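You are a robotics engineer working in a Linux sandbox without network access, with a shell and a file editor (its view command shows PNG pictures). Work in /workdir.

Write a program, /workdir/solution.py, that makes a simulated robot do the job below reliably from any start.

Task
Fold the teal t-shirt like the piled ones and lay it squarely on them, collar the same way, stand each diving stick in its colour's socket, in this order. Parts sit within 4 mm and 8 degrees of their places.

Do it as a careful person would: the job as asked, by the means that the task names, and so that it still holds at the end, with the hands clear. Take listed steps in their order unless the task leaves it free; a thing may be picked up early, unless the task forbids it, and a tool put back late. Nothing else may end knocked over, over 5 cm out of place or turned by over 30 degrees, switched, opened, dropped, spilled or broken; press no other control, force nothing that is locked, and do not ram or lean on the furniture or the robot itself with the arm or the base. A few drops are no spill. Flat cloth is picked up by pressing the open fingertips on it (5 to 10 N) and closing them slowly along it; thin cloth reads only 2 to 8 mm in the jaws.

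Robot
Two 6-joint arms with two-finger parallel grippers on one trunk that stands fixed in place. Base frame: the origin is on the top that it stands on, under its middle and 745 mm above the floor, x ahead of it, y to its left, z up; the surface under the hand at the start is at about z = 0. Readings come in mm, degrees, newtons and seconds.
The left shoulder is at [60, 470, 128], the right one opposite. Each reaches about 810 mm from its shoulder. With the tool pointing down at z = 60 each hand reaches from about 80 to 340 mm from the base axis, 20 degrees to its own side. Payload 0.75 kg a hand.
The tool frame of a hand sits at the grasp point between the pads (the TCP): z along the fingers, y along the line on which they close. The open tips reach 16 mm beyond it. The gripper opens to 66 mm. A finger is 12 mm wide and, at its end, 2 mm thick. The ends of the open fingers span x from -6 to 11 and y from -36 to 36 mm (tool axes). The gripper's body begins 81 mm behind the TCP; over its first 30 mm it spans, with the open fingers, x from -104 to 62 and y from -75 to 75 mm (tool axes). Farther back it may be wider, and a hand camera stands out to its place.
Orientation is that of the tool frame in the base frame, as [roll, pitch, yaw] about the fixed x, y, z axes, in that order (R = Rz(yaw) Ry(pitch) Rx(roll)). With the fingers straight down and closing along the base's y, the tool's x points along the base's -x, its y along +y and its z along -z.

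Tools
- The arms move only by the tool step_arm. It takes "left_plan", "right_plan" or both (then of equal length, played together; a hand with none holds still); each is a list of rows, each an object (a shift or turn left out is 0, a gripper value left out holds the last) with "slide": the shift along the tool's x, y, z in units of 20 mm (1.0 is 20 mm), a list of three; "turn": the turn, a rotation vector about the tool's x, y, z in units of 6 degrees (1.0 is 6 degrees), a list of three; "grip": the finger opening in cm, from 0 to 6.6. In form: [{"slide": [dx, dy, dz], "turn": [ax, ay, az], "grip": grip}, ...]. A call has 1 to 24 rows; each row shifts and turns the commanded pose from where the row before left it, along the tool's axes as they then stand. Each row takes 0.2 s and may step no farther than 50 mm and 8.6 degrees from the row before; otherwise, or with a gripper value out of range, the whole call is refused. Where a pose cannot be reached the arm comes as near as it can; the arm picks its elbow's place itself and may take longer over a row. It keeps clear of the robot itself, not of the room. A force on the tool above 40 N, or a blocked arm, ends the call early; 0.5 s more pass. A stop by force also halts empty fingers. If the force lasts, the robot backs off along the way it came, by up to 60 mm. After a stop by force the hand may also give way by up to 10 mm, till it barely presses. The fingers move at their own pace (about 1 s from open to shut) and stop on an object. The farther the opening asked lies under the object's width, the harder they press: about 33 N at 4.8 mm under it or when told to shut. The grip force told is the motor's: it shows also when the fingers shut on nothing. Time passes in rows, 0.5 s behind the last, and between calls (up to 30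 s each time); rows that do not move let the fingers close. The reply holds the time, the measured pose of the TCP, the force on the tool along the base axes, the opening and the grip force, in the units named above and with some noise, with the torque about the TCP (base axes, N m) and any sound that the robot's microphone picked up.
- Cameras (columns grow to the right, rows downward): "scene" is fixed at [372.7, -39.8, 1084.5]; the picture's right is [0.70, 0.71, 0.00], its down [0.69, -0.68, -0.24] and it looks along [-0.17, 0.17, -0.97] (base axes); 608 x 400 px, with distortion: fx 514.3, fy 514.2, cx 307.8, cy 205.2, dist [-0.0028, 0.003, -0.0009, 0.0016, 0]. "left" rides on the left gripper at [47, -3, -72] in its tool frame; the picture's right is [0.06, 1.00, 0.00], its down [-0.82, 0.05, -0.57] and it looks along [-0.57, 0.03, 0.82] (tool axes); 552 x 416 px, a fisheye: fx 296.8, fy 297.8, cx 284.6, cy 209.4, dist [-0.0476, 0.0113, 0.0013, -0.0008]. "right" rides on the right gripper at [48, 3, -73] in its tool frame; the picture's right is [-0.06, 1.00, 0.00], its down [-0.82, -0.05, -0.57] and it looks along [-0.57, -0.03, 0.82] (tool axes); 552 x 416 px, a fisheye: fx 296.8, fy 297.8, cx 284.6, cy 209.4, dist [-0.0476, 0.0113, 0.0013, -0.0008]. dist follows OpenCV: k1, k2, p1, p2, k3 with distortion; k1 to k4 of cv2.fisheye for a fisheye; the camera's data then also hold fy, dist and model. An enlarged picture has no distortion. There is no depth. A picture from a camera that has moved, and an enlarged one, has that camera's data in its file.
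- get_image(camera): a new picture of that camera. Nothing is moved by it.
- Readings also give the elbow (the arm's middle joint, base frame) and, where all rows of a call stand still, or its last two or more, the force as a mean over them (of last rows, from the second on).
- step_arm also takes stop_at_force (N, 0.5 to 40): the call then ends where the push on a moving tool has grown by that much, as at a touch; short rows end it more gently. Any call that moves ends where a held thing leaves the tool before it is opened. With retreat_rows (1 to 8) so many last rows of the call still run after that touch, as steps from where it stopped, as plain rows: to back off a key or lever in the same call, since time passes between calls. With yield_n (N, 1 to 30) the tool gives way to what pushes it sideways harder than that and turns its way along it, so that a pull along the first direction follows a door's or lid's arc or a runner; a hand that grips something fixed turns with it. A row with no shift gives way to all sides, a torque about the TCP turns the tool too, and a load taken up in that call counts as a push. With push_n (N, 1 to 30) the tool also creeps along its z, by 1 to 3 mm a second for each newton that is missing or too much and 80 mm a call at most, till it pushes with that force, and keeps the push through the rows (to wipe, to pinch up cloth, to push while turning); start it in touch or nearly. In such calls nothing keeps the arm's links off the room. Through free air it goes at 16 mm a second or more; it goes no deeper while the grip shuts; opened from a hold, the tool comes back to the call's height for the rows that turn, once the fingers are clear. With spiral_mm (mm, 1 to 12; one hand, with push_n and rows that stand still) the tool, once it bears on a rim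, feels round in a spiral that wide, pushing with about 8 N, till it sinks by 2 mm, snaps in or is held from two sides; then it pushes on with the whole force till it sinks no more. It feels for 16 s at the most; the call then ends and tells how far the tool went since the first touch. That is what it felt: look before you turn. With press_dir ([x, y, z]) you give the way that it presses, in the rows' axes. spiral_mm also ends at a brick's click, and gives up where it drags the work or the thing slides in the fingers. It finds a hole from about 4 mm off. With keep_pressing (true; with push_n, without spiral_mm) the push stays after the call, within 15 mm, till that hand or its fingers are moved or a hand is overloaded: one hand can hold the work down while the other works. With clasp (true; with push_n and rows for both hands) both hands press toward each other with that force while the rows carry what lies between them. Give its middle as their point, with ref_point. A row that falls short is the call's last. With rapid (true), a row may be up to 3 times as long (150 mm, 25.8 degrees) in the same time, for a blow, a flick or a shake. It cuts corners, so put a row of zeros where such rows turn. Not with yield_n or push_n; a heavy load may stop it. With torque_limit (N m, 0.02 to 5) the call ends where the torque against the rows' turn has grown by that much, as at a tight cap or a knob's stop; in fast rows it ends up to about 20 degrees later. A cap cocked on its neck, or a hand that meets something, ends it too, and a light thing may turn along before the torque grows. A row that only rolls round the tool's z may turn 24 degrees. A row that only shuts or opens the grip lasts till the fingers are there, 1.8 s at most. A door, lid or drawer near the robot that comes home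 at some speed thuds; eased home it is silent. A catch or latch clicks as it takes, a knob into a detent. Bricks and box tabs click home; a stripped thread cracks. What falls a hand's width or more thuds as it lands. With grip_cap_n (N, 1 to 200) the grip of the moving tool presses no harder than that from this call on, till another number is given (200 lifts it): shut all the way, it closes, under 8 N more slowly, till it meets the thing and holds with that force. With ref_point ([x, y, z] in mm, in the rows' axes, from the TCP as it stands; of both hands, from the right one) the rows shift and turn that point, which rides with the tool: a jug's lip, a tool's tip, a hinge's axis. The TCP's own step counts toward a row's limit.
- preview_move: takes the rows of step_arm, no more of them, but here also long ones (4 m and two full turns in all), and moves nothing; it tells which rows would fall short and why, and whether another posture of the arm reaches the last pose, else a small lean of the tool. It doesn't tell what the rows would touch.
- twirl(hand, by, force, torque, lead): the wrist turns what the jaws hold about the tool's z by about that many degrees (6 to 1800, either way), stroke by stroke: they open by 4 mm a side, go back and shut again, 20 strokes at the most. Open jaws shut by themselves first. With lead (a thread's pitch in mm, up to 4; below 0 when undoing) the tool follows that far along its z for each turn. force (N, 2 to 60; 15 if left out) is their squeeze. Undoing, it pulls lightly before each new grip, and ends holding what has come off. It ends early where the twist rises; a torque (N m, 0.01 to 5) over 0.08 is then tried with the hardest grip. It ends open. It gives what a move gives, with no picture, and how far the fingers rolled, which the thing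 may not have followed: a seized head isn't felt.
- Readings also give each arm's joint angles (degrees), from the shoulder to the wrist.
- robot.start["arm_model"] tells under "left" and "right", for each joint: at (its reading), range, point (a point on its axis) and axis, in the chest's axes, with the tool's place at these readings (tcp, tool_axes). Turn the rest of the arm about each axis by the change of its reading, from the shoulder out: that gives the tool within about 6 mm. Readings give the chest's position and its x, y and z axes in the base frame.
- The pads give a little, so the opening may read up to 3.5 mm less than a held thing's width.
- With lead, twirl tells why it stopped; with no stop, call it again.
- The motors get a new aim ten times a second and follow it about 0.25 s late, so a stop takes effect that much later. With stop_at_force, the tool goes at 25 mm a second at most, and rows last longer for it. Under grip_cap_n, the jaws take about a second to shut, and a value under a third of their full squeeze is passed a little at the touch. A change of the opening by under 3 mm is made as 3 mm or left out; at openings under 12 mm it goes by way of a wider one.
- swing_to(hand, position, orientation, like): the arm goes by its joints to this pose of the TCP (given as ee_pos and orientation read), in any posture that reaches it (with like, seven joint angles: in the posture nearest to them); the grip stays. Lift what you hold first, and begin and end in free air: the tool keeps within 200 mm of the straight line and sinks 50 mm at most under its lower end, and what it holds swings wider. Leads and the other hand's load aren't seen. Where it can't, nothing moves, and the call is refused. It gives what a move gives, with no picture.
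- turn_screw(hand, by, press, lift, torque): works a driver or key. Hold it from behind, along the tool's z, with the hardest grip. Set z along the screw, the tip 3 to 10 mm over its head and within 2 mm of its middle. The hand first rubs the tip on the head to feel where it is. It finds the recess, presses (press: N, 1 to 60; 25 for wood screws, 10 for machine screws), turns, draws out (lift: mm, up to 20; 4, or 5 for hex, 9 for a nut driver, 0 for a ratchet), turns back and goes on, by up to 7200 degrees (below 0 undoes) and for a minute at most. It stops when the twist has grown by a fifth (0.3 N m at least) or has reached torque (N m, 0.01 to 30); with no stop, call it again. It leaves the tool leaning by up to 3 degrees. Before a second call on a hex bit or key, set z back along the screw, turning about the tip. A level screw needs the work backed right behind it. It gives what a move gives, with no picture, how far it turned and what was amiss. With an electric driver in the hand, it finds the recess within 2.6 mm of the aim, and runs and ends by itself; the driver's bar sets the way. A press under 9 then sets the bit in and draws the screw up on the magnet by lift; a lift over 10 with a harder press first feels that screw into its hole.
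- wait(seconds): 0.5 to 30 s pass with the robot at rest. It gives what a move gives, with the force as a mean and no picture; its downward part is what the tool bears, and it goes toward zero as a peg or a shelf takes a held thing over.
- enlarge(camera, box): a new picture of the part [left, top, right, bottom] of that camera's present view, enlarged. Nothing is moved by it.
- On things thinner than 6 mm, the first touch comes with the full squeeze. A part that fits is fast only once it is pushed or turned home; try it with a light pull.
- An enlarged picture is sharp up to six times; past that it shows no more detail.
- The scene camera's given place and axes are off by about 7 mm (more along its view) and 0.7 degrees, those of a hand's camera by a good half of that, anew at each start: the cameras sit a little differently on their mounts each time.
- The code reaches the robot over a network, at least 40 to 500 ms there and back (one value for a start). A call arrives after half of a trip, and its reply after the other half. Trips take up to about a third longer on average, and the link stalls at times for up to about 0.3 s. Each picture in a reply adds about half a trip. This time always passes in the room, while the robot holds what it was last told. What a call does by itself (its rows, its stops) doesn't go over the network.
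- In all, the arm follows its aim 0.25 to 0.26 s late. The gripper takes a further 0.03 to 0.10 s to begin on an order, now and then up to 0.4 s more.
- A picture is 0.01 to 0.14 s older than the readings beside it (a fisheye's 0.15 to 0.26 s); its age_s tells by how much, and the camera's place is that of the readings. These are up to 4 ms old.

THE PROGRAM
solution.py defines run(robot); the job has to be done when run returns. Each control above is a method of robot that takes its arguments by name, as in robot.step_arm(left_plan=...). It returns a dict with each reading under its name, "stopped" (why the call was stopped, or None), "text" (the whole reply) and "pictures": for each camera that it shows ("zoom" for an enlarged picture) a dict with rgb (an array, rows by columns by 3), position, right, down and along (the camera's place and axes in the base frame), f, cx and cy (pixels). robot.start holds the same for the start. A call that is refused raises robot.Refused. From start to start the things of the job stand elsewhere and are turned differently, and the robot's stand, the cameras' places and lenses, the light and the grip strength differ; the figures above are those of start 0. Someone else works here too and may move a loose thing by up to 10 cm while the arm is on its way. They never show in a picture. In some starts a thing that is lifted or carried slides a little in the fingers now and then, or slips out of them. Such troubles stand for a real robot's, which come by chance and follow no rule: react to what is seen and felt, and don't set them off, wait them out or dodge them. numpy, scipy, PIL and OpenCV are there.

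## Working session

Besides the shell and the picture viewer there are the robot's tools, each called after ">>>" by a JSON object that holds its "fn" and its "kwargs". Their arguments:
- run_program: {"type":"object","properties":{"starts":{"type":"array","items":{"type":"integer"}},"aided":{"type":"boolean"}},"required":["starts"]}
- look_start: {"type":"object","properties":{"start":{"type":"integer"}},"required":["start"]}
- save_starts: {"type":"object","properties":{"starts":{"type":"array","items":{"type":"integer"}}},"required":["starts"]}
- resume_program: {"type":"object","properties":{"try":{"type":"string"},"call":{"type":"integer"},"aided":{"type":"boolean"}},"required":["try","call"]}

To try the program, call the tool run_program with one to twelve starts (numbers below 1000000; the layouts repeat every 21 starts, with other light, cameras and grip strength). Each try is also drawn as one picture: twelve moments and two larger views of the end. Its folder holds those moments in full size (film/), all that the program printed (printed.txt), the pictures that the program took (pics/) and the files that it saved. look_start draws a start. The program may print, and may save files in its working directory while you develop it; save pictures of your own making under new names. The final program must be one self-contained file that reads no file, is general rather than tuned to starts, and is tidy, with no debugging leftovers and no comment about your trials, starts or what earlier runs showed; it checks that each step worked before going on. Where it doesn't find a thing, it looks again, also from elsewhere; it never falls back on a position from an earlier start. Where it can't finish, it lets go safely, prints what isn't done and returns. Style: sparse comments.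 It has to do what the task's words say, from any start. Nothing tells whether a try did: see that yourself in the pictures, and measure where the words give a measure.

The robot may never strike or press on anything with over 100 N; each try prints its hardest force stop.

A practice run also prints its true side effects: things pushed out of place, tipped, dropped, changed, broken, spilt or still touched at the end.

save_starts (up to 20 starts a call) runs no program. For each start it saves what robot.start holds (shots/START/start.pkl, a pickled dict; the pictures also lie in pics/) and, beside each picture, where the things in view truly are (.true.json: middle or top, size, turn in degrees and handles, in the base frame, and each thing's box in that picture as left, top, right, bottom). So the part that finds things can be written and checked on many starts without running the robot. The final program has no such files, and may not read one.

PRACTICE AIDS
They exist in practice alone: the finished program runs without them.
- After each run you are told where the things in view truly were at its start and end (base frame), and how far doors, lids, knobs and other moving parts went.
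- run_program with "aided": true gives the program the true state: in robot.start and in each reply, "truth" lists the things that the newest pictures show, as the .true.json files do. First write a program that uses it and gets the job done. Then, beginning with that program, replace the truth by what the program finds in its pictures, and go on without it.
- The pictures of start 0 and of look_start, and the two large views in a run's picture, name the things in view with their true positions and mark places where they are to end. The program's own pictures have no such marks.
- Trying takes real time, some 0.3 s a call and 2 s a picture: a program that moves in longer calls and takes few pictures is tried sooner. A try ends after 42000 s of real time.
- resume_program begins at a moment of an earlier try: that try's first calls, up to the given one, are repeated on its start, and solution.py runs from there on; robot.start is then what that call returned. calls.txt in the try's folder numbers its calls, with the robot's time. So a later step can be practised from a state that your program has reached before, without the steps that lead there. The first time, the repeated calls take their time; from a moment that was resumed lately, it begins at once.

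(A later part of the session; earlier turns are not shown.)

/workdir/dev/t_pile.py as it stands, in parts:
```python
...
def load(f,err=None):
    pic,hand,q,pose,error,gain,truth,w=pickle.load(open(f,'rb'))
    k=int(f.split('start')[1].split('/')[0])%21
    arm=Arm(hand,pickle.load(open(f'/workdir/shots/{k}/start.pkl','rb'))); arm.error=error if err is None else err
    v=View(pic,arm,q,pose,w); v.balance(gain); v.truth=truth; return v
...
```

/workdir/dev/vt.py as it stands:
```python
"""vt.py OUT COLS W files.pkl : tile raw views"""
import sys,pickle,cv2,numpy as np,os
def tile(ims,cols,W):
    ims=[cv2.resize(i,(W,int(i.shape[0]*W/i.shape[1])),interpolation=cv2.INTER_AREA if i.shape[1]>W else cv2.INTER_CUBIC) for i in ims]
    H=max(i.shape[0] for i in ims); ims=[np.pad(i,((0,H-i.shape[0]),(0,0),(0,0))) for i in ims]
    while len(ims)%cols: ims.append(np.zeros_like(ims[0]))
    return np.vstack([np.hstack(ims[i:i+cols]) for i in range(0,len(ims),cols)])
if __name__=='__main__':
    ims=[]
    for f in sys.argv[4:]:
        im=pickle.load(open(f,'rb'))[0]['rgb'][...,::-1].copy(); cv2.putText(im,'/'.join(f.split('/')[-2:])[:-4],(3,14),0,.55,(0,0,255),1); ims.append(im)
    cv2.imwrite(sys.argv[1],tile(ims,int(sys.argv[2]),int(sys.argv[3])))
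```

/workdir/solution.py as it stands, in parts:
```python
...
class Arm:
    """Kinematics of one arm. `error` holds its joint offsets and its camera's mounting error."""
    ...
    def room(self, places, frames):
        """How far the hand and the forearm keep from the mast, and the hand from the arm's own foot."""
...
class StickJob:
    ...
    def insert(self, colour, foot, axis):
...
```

```bash
cd /workdir/dev; cat pinches.py; python pinches.py 016 | head -70 | cut -c1-150; cat src/b_marks.py
```

```text
import sys,re,glob,ast
for d in sorted(glob.glob(f'/workdir/runs/{sys.argv[1]}_start*')):
    out=[]; want={}
    for l in open(d+'/log.txt'):
        m=re.search(r'\] (DRAW OUT|DIAGONAL|HEM|FETCH|FOLD|HALF|TRANSFER|UPSET|RELAY|SPAN)',l)
        if m: out.append(' |'+m[1][:2])
        m=re.search(r'want (\w)\w+ (\[.*?\]) at (\[.*?\])',l)
        if m: want[m[1]]=ast.literal_eval(m[2])
        m=re.search(r'\] shut (again )?(\w):(\[.*?\]) F\[.*?\] w([\d.]+) g([\d.]+)',l)
        if m and want:
            z=ast.literal_eval(m[3])[2]-want[m[2]][2]; w=float(m[4])
            if m[1]: out.pop()
            out.append(f" {m[2]}{w:.1f}"+('' if z<9 else f'(+{z:.0f})')+('!' if w<0.95 else ''))
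        if '] plan pink' in l: break
    print(d[-2:],''.join(out)[:420])
05  |DR r3.8 |DI l3.5 r6.4 |HE l3.5 r2.9 |FO r4.9 |FO r4.3 |FO r3.2 |FO r5.5 |HA l2.9 r7.2 |TR l3.2 r3.8
08  |DR |UP |DR r4.9 |DI l3.4 r5.3 |HE l4.9 r6.8 |HE l7.6 r3.0 |HE l6.8 r4.2 |DR r4.2 |DI l4.2 r4.2
09  |DR r4.1 |DI l4.1 r3.2 |HE l3.0 r7.3 |FO r6.5 |FO r2.4 |FO r5.4 |FO r5.4 |HA l2.7 r3.8 r8.1 |TR l3.0 r3.5 |UP |TR l4.3 r6.8
10  |DR r4.0 |DI l4.0 r4.4 |HE l2.9 r6.4 |FO r2.9 |FO r3.7 |FO r4.8 |FO r2.0 |FO r2.2 |HA l1.3 r1.8 |TR l0.0! r6.6 l0.0! l0.0! |UP |TR l4.2 r7.3
12  |DR r4.3(+11) |DI l3.5 r3.5(+10) |HE l6.1 r2.0(+9) |FO r1.7(+18) |FO r4.9 |FO r1.7(+28) |FO r2.0(+10) |FO r4.6(+15) |HA l2.3 r7.0(+15) |TR l5.2 r3
15  |DR r4.1 |DI l3.3 r3.3 |HE l5.2 r2.6 |FO r5.2 |FO r2.6 |FO r5.2 |FO r3.7 |FO r5.9 r6.3 |HA l3.0 r2.6 |TR l1.9 r7.4
16  |DR r4.4 |DI l4.2 r3.7 |HE l0.0! r6.2 l1.8 |UP |DR r6.8 |DI l3.3 r4.2 |DR r6.4 |DI l4.0 r4.0
17  |DR r4.1 |DI l4.1 r3.6 |FE r6.4 |FE r4.6 |FE r3.2 |FE r4.9 |DR r5.3 |DI l5.0 r3.9
18  |DR r4.1 |DI l3.7 r3.4 |HE l3.4 r7.7 |UP |HE l2.4 r6.8 |FO r2.6 |FO r3.6 |FO r2.7 |FO r3.9 |HA l3.6 r7.5 |TR l2.7 r6.3
19  |DR r4.2 |DI l3.8 r4.2 |HE l2.9 r4.5 |FO r1.6 |FO r5.8 |FO r0.0! r2.9 |FO r5.1 |HA l1.9 r3.5 |TR l4.5 r4.2
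22  |DR r4.1 |DI l3.6 r4.3 |DR r5.5 |DI l4.1 r3.1 |HE l2.9 r3.4 |FO r4.8 |FO r2.9 |FO r0.0! r3.8 |FO r2.6 |FO r2.6 |HA l1.9 r2.4 |UP |UP
25  |DR r4.1 |DI l3.8 r3.8 |HE l4.3 r4.9 |FO r4.9 |FO r4.9 |FO r2.2 |FO r2.2 |HA l3.0 r3.2 |TR l3.8 r3.8


# ---------------------------------------------------------------- sticks, sockets, calibration

STICKS = ("purple", "green", "pink", "yellow", "blue", "red")
STICK_LENGTH, STICK_AXIS, SOCKET_TOP, SOCKET_MIDDLE = 120.0, 8.0, 36.0, 22.0
BENCH = Grid((60, -180), (620, 680), 1.0)


def whole_blobs(rgb, seen, grid, colour, gaps):
    """Measures of the blobs of a colour that nothing cuts off."""
    inside = cv2.erode(seen.astype(np.uint8), grid.disc(5)) > 0
    outlines = grid.outlines(tidy(coloured(rgb, colour) & seen, grid, 3, gaps))
    return [measure(o) for o in outlines if len(o) > 40 and inside[tuple(grid.pixels(o).T[::-1])].all()]


def lying_sticks(view, slack=0.1, grid=BENCH):
    """Middle and direction of each stick that lies in full view."""
    rgb, seen = view.top(grid, STICK_AXIS)
    found = {}
    for colour in STICKS:
        mask = tidy(coloured(rgb, colour) & seen, grid, 5, 1)
        parts = [o for o in grid.outlines(mask) if len(o) > 40 and measure(o)[3] < 45][:7]
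        inside = cv2.erode(seen.astype(np.uint8), grid.disc(5)) > 0
        best = slack
        for count in (1, 2, 3):
            for group in itertools.combinations(parts, count):
                outline = np.vstack(group)
                middle, along, length, width, area = measure(outline)
                filled = sum(measure(o)[4] for o in group) / max(area, 1)
                miss = abs(length / (STICK_LENGTH + 2) - 1)
                if (miss < best and 11 < width < 45 and filled > 0.68
                        and inside[tuple(grid.pixels(outline).T[::-1])].all()):
                    best, found[colour] = miss, (middle, along)
    return found


def sockets(view, grid=BENCH):
    """Middle of each socket in view: a round blob of colour beside others of its kind."""
    rgb, seen = view.top(grid, SOCKET_MIDDLE)
    blobs = [(colour, middle) for colour in STICKS
             for middle, _, length, width, _ in whole_blobs(rgb, seen, grid, colour, 13)
             if 23 < width < 42 and length < 85]
    mates = lambda p, colour: {c for c, q in blobs if c != colour and 38 < norm(p - q) < 80}
    return {c: p for c, p in sorted(blobs, key=lambda b: len(mates(b[1], b[0]))) if len(mates(p, c)) >= 2}


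def sightings(view, slack):
    marks = {("stick", c): at(p, STICK_AXIS) for c, (p, _) in lying_sticks(view, slack).items()}
    marks.update({("socket", c): at(p, SOCKET_MIDDLE) for c, p in sockets(view).items()})
    return marks


def adjust(arms, views, slack):
    """Bundle adjustment of both arms' errors and of the sticks' and sockets' places."""
    seen = [sightings(view, slack) for view in views]
    names = sorted({name for marks in seen for name in marks})
    if not names:
        return {}, dict.fromkeys(arms, 0)
    guess = vec([np.median([marks[n] for marks in seen if n in marks], 0) for n in names])
    data = [(view, [names.index(n) for n in marks], view.pixels(list(marks.values())),
             vec([0.5 if n[0] == "socket" else 1 for n in marks])[:, None]) for view, marks in zip(views, seen) if marks]
    spread = np.tile(vec(1.0, 0.7, 1.0, 2.5, 1.5, 2.0, 2.0, 2.0, 2.0, 0.3, 0.3, 0.3), 2)
    freedom = vec([[40, 40, 3 if n[0] == "socket" else 0.4] for n in names])

    def unpack(x):
        return dict(zip(arms, (x[:24] * spread).reshape(2, 12))), guess + x[24:].reshape(-1, 3) * freedom

    def misses(x):
        errors, points = unpack(x)
        pixels = np.concatenate([((view.pixels(points[i], view.pose(errors[view.arm.name])) - uv) * weight).ravel()
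                                 for view, i, uv, weight in data]) / 0.6
        return np.r_[np.sign(pixels) * np.sqrt(4 * np.log1p(pixels ** 2 / 4)), x]

    x = np.r_[np.concatenate([arm.error for arm in arms.values()]) / spread, np.zeros(guess.size)]
    r = least_squares(misses, x, max_nfev=40)  #D
    x = r.x  #D
    x = least_squares(misses, x, max_nfev=40).x  #F
    errors, points = unpack(x)
    for name, arm in arms.items():
        arm.error = errors[name]
    adjust.fit, adjust.spread = r, spread  #D
    counts = {h: sum(len(i) for view, i, _, _ in data if view.arm.name == h) for h in arms}
    return dict(zip(names, points)), counts


def park(rig, hand):
    arm = rig.arms[hand]
    place = arm.shoulder * [1, 1, 0] + vec(170, 130 * np.sign(arm.shoulder[1]), 280)
    return place, aim(arm.toward(place), 90), 66


def look_at(rig, hand, target, distance, swing=0.0, slant=0.0, roll=0.0, lowest=150):
    """Picture of a target, from as near the asked viewpoint as the arm gets; None if there is none."""
    arm = rig.arms[hand]
    for more, farther in sorted(itertools.product(range(0, 45, 5), range(-90, 200, 30)),
                                key=lambda o: o[0] + abs(o[1]) / 4):
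        pose = viewing_pose(arm, target, distance + farther, swing, slant + more, roll)
        if pose[0][2] > lowest and arm.easy(pose):
            rig.move(**{hand: (*pose, 66)}, rest=1)
            return rig.look(hand)
    return None


def calibrate(rig):
    """The joints read some degrees off: find by how much from pictures taken in different postures."""
    rig.move(right=park(rig, "right"))
    views, marks = [], {}
    for spot in ((380, 320, 0), (400, 120, 0), (300, 480, 0), (300, 200, 0)):
        views.append(look_at(rig, "left", spot, 380, slant=10))
        marks.update(sightings(views[-1], 0.15))
        if len(marks) >= 10:
            break
    if len(marks) < 3:
        raise Trouble("the diving sticks and their stand were not found")
    middle = at(np.mean(list(marks.values()), 0), 10)
    for viewpoint in ((330, 0, 10, -70), (300, -60, 35, -20), (250, 0, 40, 0), (300, 60, 35, 20),
                      (330, 0, 10, 70), (330, 0, 0, 140)):
        views.append(look_at(rig, "left", middle, *viewpoint))
    rig.move(left=park(rig, "left"))
    for viewpoint in ((700, 0, 55, 0), (480, -20, 50, -40), (420, 0, 40, 0), (360, 0, 50, 0), (480, 20, 50, 40),
                      (430, 0, 45, 90), (600, 0, 50, 60)):
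        views.append(look_at(rig, "right", middle, *viewpoint))
    views = [view for view in views if view is not None]
    for slack in (0.2, 0.08):
        marks, counts = adjust(rig.arms, views, slack)
    rig.log('calibrated', counts, *[a.error for a in rig.arms.values()], 'res', np.median(np.abs(adjust.fit.fun[:-60])))  #D
    if rig.truth:  #D
        SOCK = {'purple': (-50, -25), 'green': (-50, 25), 'pink': (0, -25), 'yellow': (0, 25), 'blue': (50, -25), 'red': (50, 25)}  #D
        rig.log('  mark errors', [(p - (rig.truth[n[1] + ' diving stick']['centre'] if n[0] == 'stick' else vec(rig.truth['diving stick stand']['centre']) + [*SOCK[n[1]], 4])).round(0).astype(int).tolist() for n, p in marks.items()])  #D
    return marks
```

```bash
cd /workdir/runs; grep -h "calibrated" 01[356]_start*/log.txt | sed -E 's/.*calibrated (\{[^}]*\}).*/\1/' | tr '\n' ' '; echo; grep -h -E " shut( again)? |carried" 01[56]_start*/log.txt | python -c "
import sys,re
import numpy as np
# pairs: widths and forces at carried lines
rows=[]
for l in sys.stdin:
    if 'carried' in l:
        for m in re.finditer(r'([lr]):\[.*?\] F\[.*?\] w([\d.]+) g([\d.]+)',l): rows.append((float(m[2]),float(m[3])))
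rows=np.array(rows); print(len(rows))
for a,b in ((0,0.95),(0.95,1.6),(1.6,2.3),(2.3,3),(3,3.7),(3.7,4.5),(4.5,6),(6,9)):
    g=rows[(rows[:,0]>=a)&(rows[:,0]<b),1]; print(a,b,len(g),np.histogram(g,[0,3,6,10,15,20,40])[0])
"; python ../dev/vt.py /tmp/a.png 4 480 016_start112/v0{23,25,27,29,31,33,35,43}.pkl
```

```text
{'left': 48, 'right': 51} {'left': 57, 'right': 56} {'left': 59, 'right': 56} {'left': 58, 'right': 63} {'left': 60, 'right': 68} {'left': 51, 'right': 63} {'left': 56, 'right': 60} {'left': 49, 'right': 58} {'left': 54, 'right': 68} {'left': 51, 'right': 35} {'left': 56, 'right': 59} {'left': 61, 'right': 30} {'left': 52, 'right': 42} {'left': 60, 'right': 44} {'left': 44, 'right': 21} {'left': 57, 'right': 49} {'left': 63, 'right': 7} {'left': 53, 'right': 56} {'left': 72, 'right': 21} {'left': 49, 'right': 60} {'left': 50, 'right': 57} {'left': 45, 'right': 55} {'left': 44, 'right': 55} {'left': 50, 'right': 58} {'left': 47, 'right': 44} {'left': 59, 'right': 45} {'left': 60, 'right': 20} {'left': 43, 'right': 61} {'left': 62, 'right': 16} {'left': 49, 'right': 65} {'left': 48, 'right': 55} {'left': 49, 'right': 50} {'left': 52, 'right': 56} {'left': 50, 'right': 56} {'left': 55, 'right': 37} {'left': 59, 'right': 45} 
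549
0 0.95 6 [1 0 1 0 3 1]
0.95 1.6 4 [0 0 0 0 0 4]
1.6 2.3 92 [ 1  4  1  7  4 75]
2.3 3 116 [ 2 16 13 10  2 73]
3 3.7 182 [  0  17  30  14   4 117]
3.7 4.5 101 [ 2 20 34  9  2 34]
4.5 6 22 [ 1 11  3  0  0  7]
6 9 26 [ 0  0  3 10  3 10]
```

View /tmp/a.png

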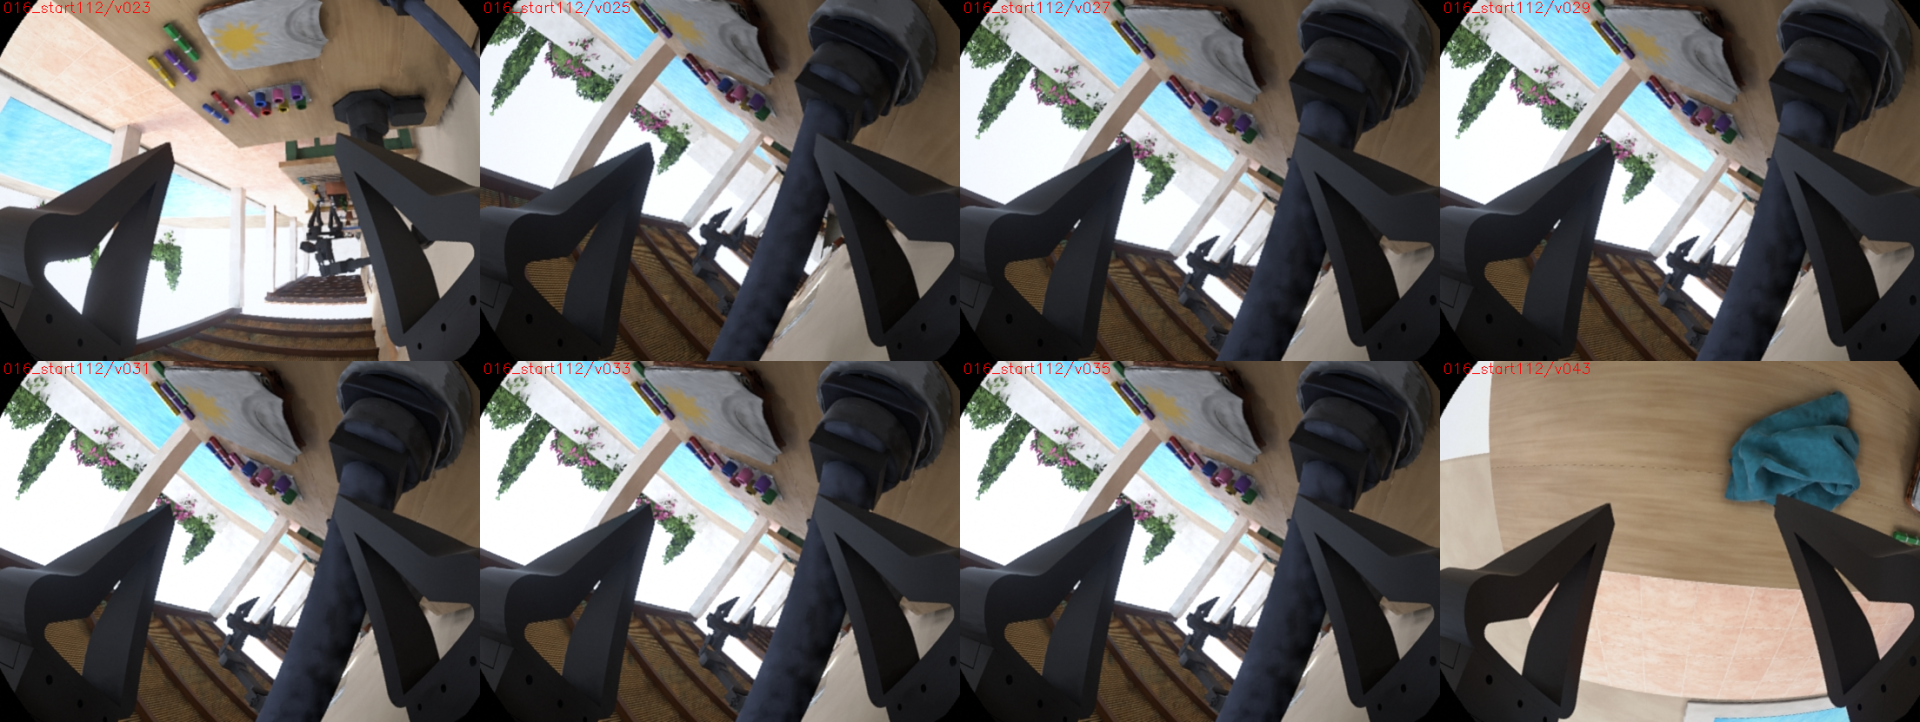

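```bash
cd /workdir/runs; python - <<'E'
import pickle,glob,numpy as np,sys
sys.path.insert(0,'/workdir')
np.set_printoptions(precision=0,suppress=True,linewidth=200)
import solution as S
st=pickle.load(open(glob.glob('/workdir/shots/*/start.pkl')[0],'rb'))
arm=S.Arm('right',st)
for d in ['016_start112','016_start109','016_start122','015_start87','015_start89','015_start94','013_start80','013_start82','016_start110']:
    print(d)
    for f in sorted(glob.glob(d+'/v0[0-4]*.pkl')):
        x=pickle.load(open(f,'rb'))
        if x[1]=='right' and not x[4].any():
            p,F=x[3]; print('  ',f[-7:-4],p,x[2],'z',(F[:,2]*100),'room',round(float(arm.room(p,F))))
E
sed -n 20,36p 016_start112/calls.txt | tr '\n' ';'
```

```text
016_start112
   023 [ 178. -162.  378.] [ 70. -25.  94.  -1.  73.   0.] z [ 23.  58. -78.] room 136
   025 [  1. -81. 175.] [126.   6. 116. -69.  75.  74.] z [ 71.  56. -43.] room 59
   027 [ 15. -62. 176.] [121.   8. 110. -63.  75.  69.] z [ 73.  47. -50.] room 21
   029 [ 15. -62. 176.] [121.   8. 110. -63.  75.  68.] z [ 73.  47. -50.] room 21
   031 [ 15. -62. 176.] [121.   8. 110. -63.  75.  68.] z [ 73.  47. -50.] room 21
   033 [ 15. -62. 176.] [121.   8. 110. -63.  75.  68.] z [ 73.  47. -50.] room 21
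   035 [ 15. -62. 176.] [121.   8. 110. -63.  75.  68.] z [ 73.  47. -50.] room 21
016_start109
   023 [ 173. -174.  378.] [ 70. -28.  96.  -2.  73.   1.] z [ 24.  58. -78.] room 141
   025 [ 16. -75. 168.] [123.   5. 118. -70.  72.  75.] z [ 70.  56. -44.] room 45
   027 [ 31. -63. 170.] [119.   7. 113. -66.  72.  70.] z [ 72.  49. -49.] room 17
   029 [ 31. -63. 170.] [119.   7. 113. -66.  72.  70.] z [ 72.  49. -49.] room 17
   031 [ 31. -63. 170.] [119.   7. 113. -66.  72.  70.] z [ 72.  49. -49.] room 17
   033 [ 31. -63. 170.] [119.   7. 113. -66.  72.  70.] z [ 72.  49. -49.] room 17
   035 [ 31. -62. 170.] [119.   7. 113. -66.  72.  70.] z [ 72.  49. -49.] room 17
016_start122
   022 [184. -54. 376.] [74. -6. 76. -1. 71.  0.] z [ 19.  59. -78.] room 92
   024 [250. 170. 228.] [74. 43. 33.  0. 64.  0.] z [ 18.  62. -76.] room 131
   026 [260. 199. 178.] [73. 46. 39. -0. 50.  0.] z [ 21.  68. -70.] room 132
   028 [362.  82. 217.] [ 50.  39.  47.  42.  69. -15.] z [-21.  72. -66.] room 262
   030 [270. 156. 222.] [65. 35. 53. 30. 49. 63.] z [ -5.  77. -63.] room 181
   032 [232.  36. 358.] [64. 12. 60. 21. 68. 44.] z [ -3.  70. -71.] room 130
015_start87
   023 [ 145. -251.  381.] [ 69. -41. 103.  -0.  80.   0.] z [ 23.  58. -78.] room 85
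   025 [ 30. -93. 187.] [121.  -1. 119. -64.  71.  66.] z [ 68.  53. -51.] room 45
   027 [248.  33. 288.] [70. 21. 53.  0. 81.  1.] z [ 15.  40. -91.] room 124
   029 [249.  36. 201.] [69. 14. 83.  1. 49. -1.] z [ 19.  52. -83.] room 125
   031 [336. -84. 279.] [ 40.   9.  78.  36.  76. -16.] z [-16.  62. -77.] room 268
   033 [259. -22. 258.] [56.  1. 95. 34. 47. 56.] z [ -0.  73. -68.] room 182
   035 [ 200. -159.  353.] [ 52. -25. 102.  26.  67.  35.] z [  3.  70. -71.] room 160
015_start89
   021 [ 214. -134.  373.] [ 66. -18.  89.  -1.  71.   0.] z [ 27.  56. -79.] room 152
   023 [220. 144. 228.] [ 86.  43.  35. -36.  75.   6.] z [ 59.  37. -71.] room 36
   025 [322. 100. 234.] [66. 35. 43. -0. 68.  0.] z [ 24.  50. -83.] room 182
   027 [329. 122. 202.] [66. 35. 52.  0. 52. -0.] z [ 27.  59. -76.] room 189
   029 [411.  -3. 245.] [ 41.  30.  54.  38.  73. -12.] z [-12.  69. -72.] room 308
   031 [337.  81. 259.] [57. 27. 58. 26. 56. 67.] z [  5.  72. -69.] room 231
   033 [278. -44. 350.] [55. -0. 78. 22. 63. 40.] z [  8.  70. -71.] room 180
015_start94
   021 [ 159. -271.  382.] [ 65. -43. 103.  -1.  81.   1.] z [ 29.  56. -78.] room 74
   023 [208.  28. 226.] [ 85.  16.  78. -36.  67.  15.] z [ 56.  30. -77.] room 40
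   025 [295.  -6. 287.] [63. 17. 59. -0. 79.  0.] z [ 19.  37. -91.] room 170
   027 [292.  -4. 201.] [64. 10. 88.  0. 48.  0.] z [ 25.  50. -83.] room 166
   029 [ 364. -127.  281.] [ 34.   5.  82.  37.  76. -18.] z [ -9.  64. -76.] room 306
   031 [294. -62. 257.] [ 50.  -3. 100.  34.  47.  54.] z [  7.  73. -69.] room 223
   033 [ 225. -191.  353.] [ 44. -28. 104.  27.  69.  34.] z [ 10.  69. -71.] room 144
013_start80
   022 [182. -50. 379.] [75. -6. 76. -2. 72.  1.] z [ 20.  59. -78.] room 89
   024 [247. 167. 230.] [74. 42. 34.  0. 64. -1.] z [ 18.  61. -77.] room 130
   026 [256. 200. 173.] [74. 46. 40.  0. 48.  0.] z [ 19.  68. -70.] room 131
   028 [356.  82. 223.] [ 50.  38.  47.  42.  69. -15.] z [-21.  72. -66.] room 257
   030 [268. 158. 215.] [65. 36. 53. 30. 49. 64.] z [ -6.  77. -64.] room 179
   032 [229.  36. 356.] [64. 12. 61. 21. 68. 44.] z [ -3.  70. -71.] room 128
013_start82
   023 [ 179. -178.  378.] [ 68. -28.  96.  -1.  74.   0.] z [ 24.  57. -78.] room 148
   025 [ 19. -75. 166.] [123.   6. 118. -71.  72.  75.] z [ 71.  55. -44.] room 43
   027 [ 30. -62. 168.] [119.   7. 113. -67.  72.  71.] z [ 73.  49. -48.] room 17
   029 [ 30. -63. 168.] [119.   7. 113. -66.  72.  71.] z [ 73.  49. -48.] room 17
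   031 [ 30. -62. 168.] [119.   7. 113. -66.  72.  71.] z [ 73.  49. -48.] room 17
   033 [ 31. -63. 168.] [119.   8. 113. -66.  72.  71.] z [ 73.  48. -49.] room 16
   035 [ 31. -62. 168.] [119.   8. 113. -66.  72.  71.] z [ 73.  48. -49.] room 16
016_start110
   021 [ 209. -128.  378.] [ 67. -17.  87.  -1.  72.   0.] z [ 26.  56. -78.] room 144
   023 [309. 110. 252.] [67. 37. 38.  0. 70.  0.] z [ 23.  53. -82.] room 172
   025 [324. 129. 195.] [66. 36. 51.  0. 52. -0.] z [ 26.  59. -76.] room 185
   027 [410.   8. 238.] [ 42.  32.  52.  38.  74. -11.] z [-13.  68. -73.] room 306
   029 [330.  89. 256.] [58. 28. 57. 26. 55. 67.] z [  4.  73. -69.] room 225
   031 [273. -40. 360.] [55.  0. 75. 23. 65. 40.] z [  6.  70. -71.] room 175
20 31.7 s step_arm;21 32.7 s step_arm;22 36.2 s step_arm;23 36.3 s get_image;24 38.5 s step_arm;25 38.6 s get_image;26 39.6 s step_arm;27 39.7 s get_image;28 40.6 s step_arm;29 40.6 s get_image;30 41.5 s step_arm;31 41.6 s get_image;32 42.4 s step_arm;33 42.5 s get_image;34 43.3 s step_arm;35 43.4 s get_image;36 61.3 s step_arm;
```

```bash
cd /workdir/dev; cat t_plan.py; cat fake3.py | head -120; grep -E "lane|bed|slant|pile|goal|carried" ../runs/016_start117/log.txt | head -12 | cut -c1-200
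```

```text
import sys,glob; sys.path.insert(0,'/workdir/dev')
from sol import *
from fake2 import Fake
SOCK = {'purple': (-50, -25), 'green': (-50, 25), 'pink': (0, -25), 'yellow': (0, 25), 'blue': (50, -25), 'red': (50, 25)}
os.chdir('/tmp')
for k in map(int,sys.argv[1:]):
    f=Fake(k); rig=Rig(f); rig.log=lambda *a:out.append(a[2]); T=f.T; st=T['diving stick stand']; pl=T['folded white t-shirt']
    pile=Frame(pl['centre'],wrap(pl['yaw']-90,180)); pile=Frame(pile.place(-PILE_LENGTH/2,0),pile.angle)
    J=StickJob(rig,{},pile); out=[]
    for c in STICKS:
        J.holes[c]=vec(st['centre'][:2])+spin('z',wrap(st['yaw'],90))[:2,:2]@SOCK[c]; t=T[c+' diving stick']; J.lying[c]=(vec(t['centre'][:2]),bearing(t.get('lies_along',t['yaw'])) if 0 else vec(0,1))
    for c in ("pink", "yellow", "green", "purple", "red", "blue"):
        J.plan(c); J.standing.add(c); J.lying.pop(c)
    print(k,st['centre'][:2],[max([x for x in o if x is not None],default=None) for o in out])
"""fake3.py K.. : dry run of the whole job with a staged polygon for the cloth"""
import sys,os,inspect; sys.path.insert(0,'/workdir/dev')
import sol; from sol import *
from fake2 import Fake
def go(k):
    d=f'/tmp/fake_start{k}'; os.system(f'rm -rf {d}'); os.makedirs(d); os.chdir(d); f=Fake(k); f.start['truth']=[]
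    t=f.T['teal t-shirt']; c=vec(t['centre'][:2]); F=Frame(c,heading(vec(t['neck'][:2])-c))
    f.poly=F.places([(135,0),(60,80),(-60,100),(-120,60),(-120,-30),(-60,-80),(70,-70)]); f.cloth=lambda s:s.poly; f.folds=0
    sym=lambda h:h+[(s,-w) for s,w in h[::-1]]; neck=[(401,60),(410,49),(402,35),(395,20),(393,0.1)]
    def release(self,hands,opening,*a):
        st={x.function:x.frame for x in inspect.stack()}; job=st['run'].f_locals['shirt']
        if 'draw_out' in st: f.poly=job.bed.places([(15,0),(-200,65),(-410,75),(-440,-10),(-280,-55),(-275,-105),(-45,-50)])
        elif 'lay_by_diagonal' in st: f.poly=job.slant.places([(-22,0),(425,0),(440,170),(360,220),(330,160),(135,255)])
        elif "fetch" in st: f.poly=f.poly+(30,10)
        elif 'lay_by_hem' in st: f.poly=Frame(job.lane.place(18,0),job.lane.angle).places(sym([(-18,150),(230,150),(221,192),(320,230),(357,150)]+neck))
        elif 'fold_in' in st:
            f.folds+=1; hem=f.folds>=2; sl=f.folds>=4
            if f.folds%2==0: f.poly=Frame(job.lane.place(18,0),job.lane.angle).places(sym([(-18,82 if hem else 150)]+([(387,88)] if sl else [(230,150),(221,192),(320,230),(357,150)])+neck))
        elif 'draw_nearer' in st: f.poly=f.poly+job.lane.axes[1]*35*((job.lane.local(f.poly)[:,:1]<100)|('fold_half' not in st))
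        elif 'fold_half' in st: f.poly=Frame(job.lane.place(18,0),job.lane.angle).places([(s if V['half']<0 else 378-s,w) for s,w in sym([(188,92),(387,88)]+neck)])
        elif 'lay_on_pile' in st: f.poly=job.pile.places([(414-s,w) for s,w in sym([(188,92),(387,88)]+neck)]); f.done=True
        old(self,hands,opening,*a)
    Hands.release=release; sol.face_up=lambda s:getattr(f,'done',False); StickJob.still_there=lambda *a:True
    gi=f.get_image; f.get_image=lambda camera:{'pictures':gi(camera)['pictures']}
    if 'sticks' not in sys.argv: StickJob.run=lambda s:None
    else: ShirtJob.run=lambda s:None; f.cloth=None; ShirtJob.look=lambda s,x=None:type('B',(),{'views':[]})
    sol.run(f); print(k,'end',f.c['t'],getattr(f,'done',0),flush=True)
old=Hands.release
if __name__=='__main__':
    for k in [int(a) for a in sys.argv[1:] if a.isdigit()]: go(k)
[38 t=72.2 r=260] pile [209.5, -80.5] 18.9 213.1 181.0 {'name': 'folded white t-shirt', 'centre': [207.0, -74.0, 31.0], 'size': [189.0, 229.0, 21.0], 'yaw': 109.0, 'tilt': 0, 'foot_top_z': [21.0, 42.0
[40 t=73.8 r=265] pile [209.3, -77.3] 18.6 212.5 180.0 {'name': 'folded white t-shirt', 'centre': [207.0, -74.0, 31.0], 'size': [189.0, 229.0, 21.0], 'yaw': 109.0, 'tilt': 0, 'foot_top_z': [21.0, 42.0
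[45 t=80.7 r=283] lane [170.0, -320.0] 18.0 edge 568.0 [-21, 3, 12, -5, 53, -12, -1, 48, 102, 63]
[45 t=80.7 r=283] bed [410.0, -120.0] 80.0 [70, 45, 52, 99, 108, 39, 42, 40]
[45 t=80.7 r=283] slant [260.0, -335.0] 80.0 [263, 91, 24, 32, 129, 53, 61, 223, 40, 64, 37, 73]
[50 t=94.5 r=522] carried r:[358, -527, 485] F[1, 2, -4] w3.8 g9.7 
[51 t=98.4 r=639] carried r:[421, -123, 20] F[-8, -8, 0] w3.8 g10.5 
[67 t=127.4 r=1052] carried l:[73, 109, 325] F[2, -9, 5] w4.1 g8.0 r:[0, -288, 330] F[2, -6, -7] w3.4 g5.3 
[68 t=130.3 r=1127] carried l:[320, 66, 30] F[-8, 11, 1] w4.1 g7.9 r:[252, -334, 26] F[-4, -2, 1] w3.4 g5.5 
[69 t=131.3 r=1160]    goal [330.3, 64.0, 25.0] [260.0, -335.0, 25.0] off [-0.7, -3.1, -1.0] [-2.0, 0.2, -2.0]
[83 t=152.9 r=1393] carried r:[80, -155, 20] F[0, -8, 1] w3.2 g32.5 
[84 t=153.8 r=1421]    goal [80.3, -147.3, 20.0] off [-0.4, 0.1, -0.3]
```

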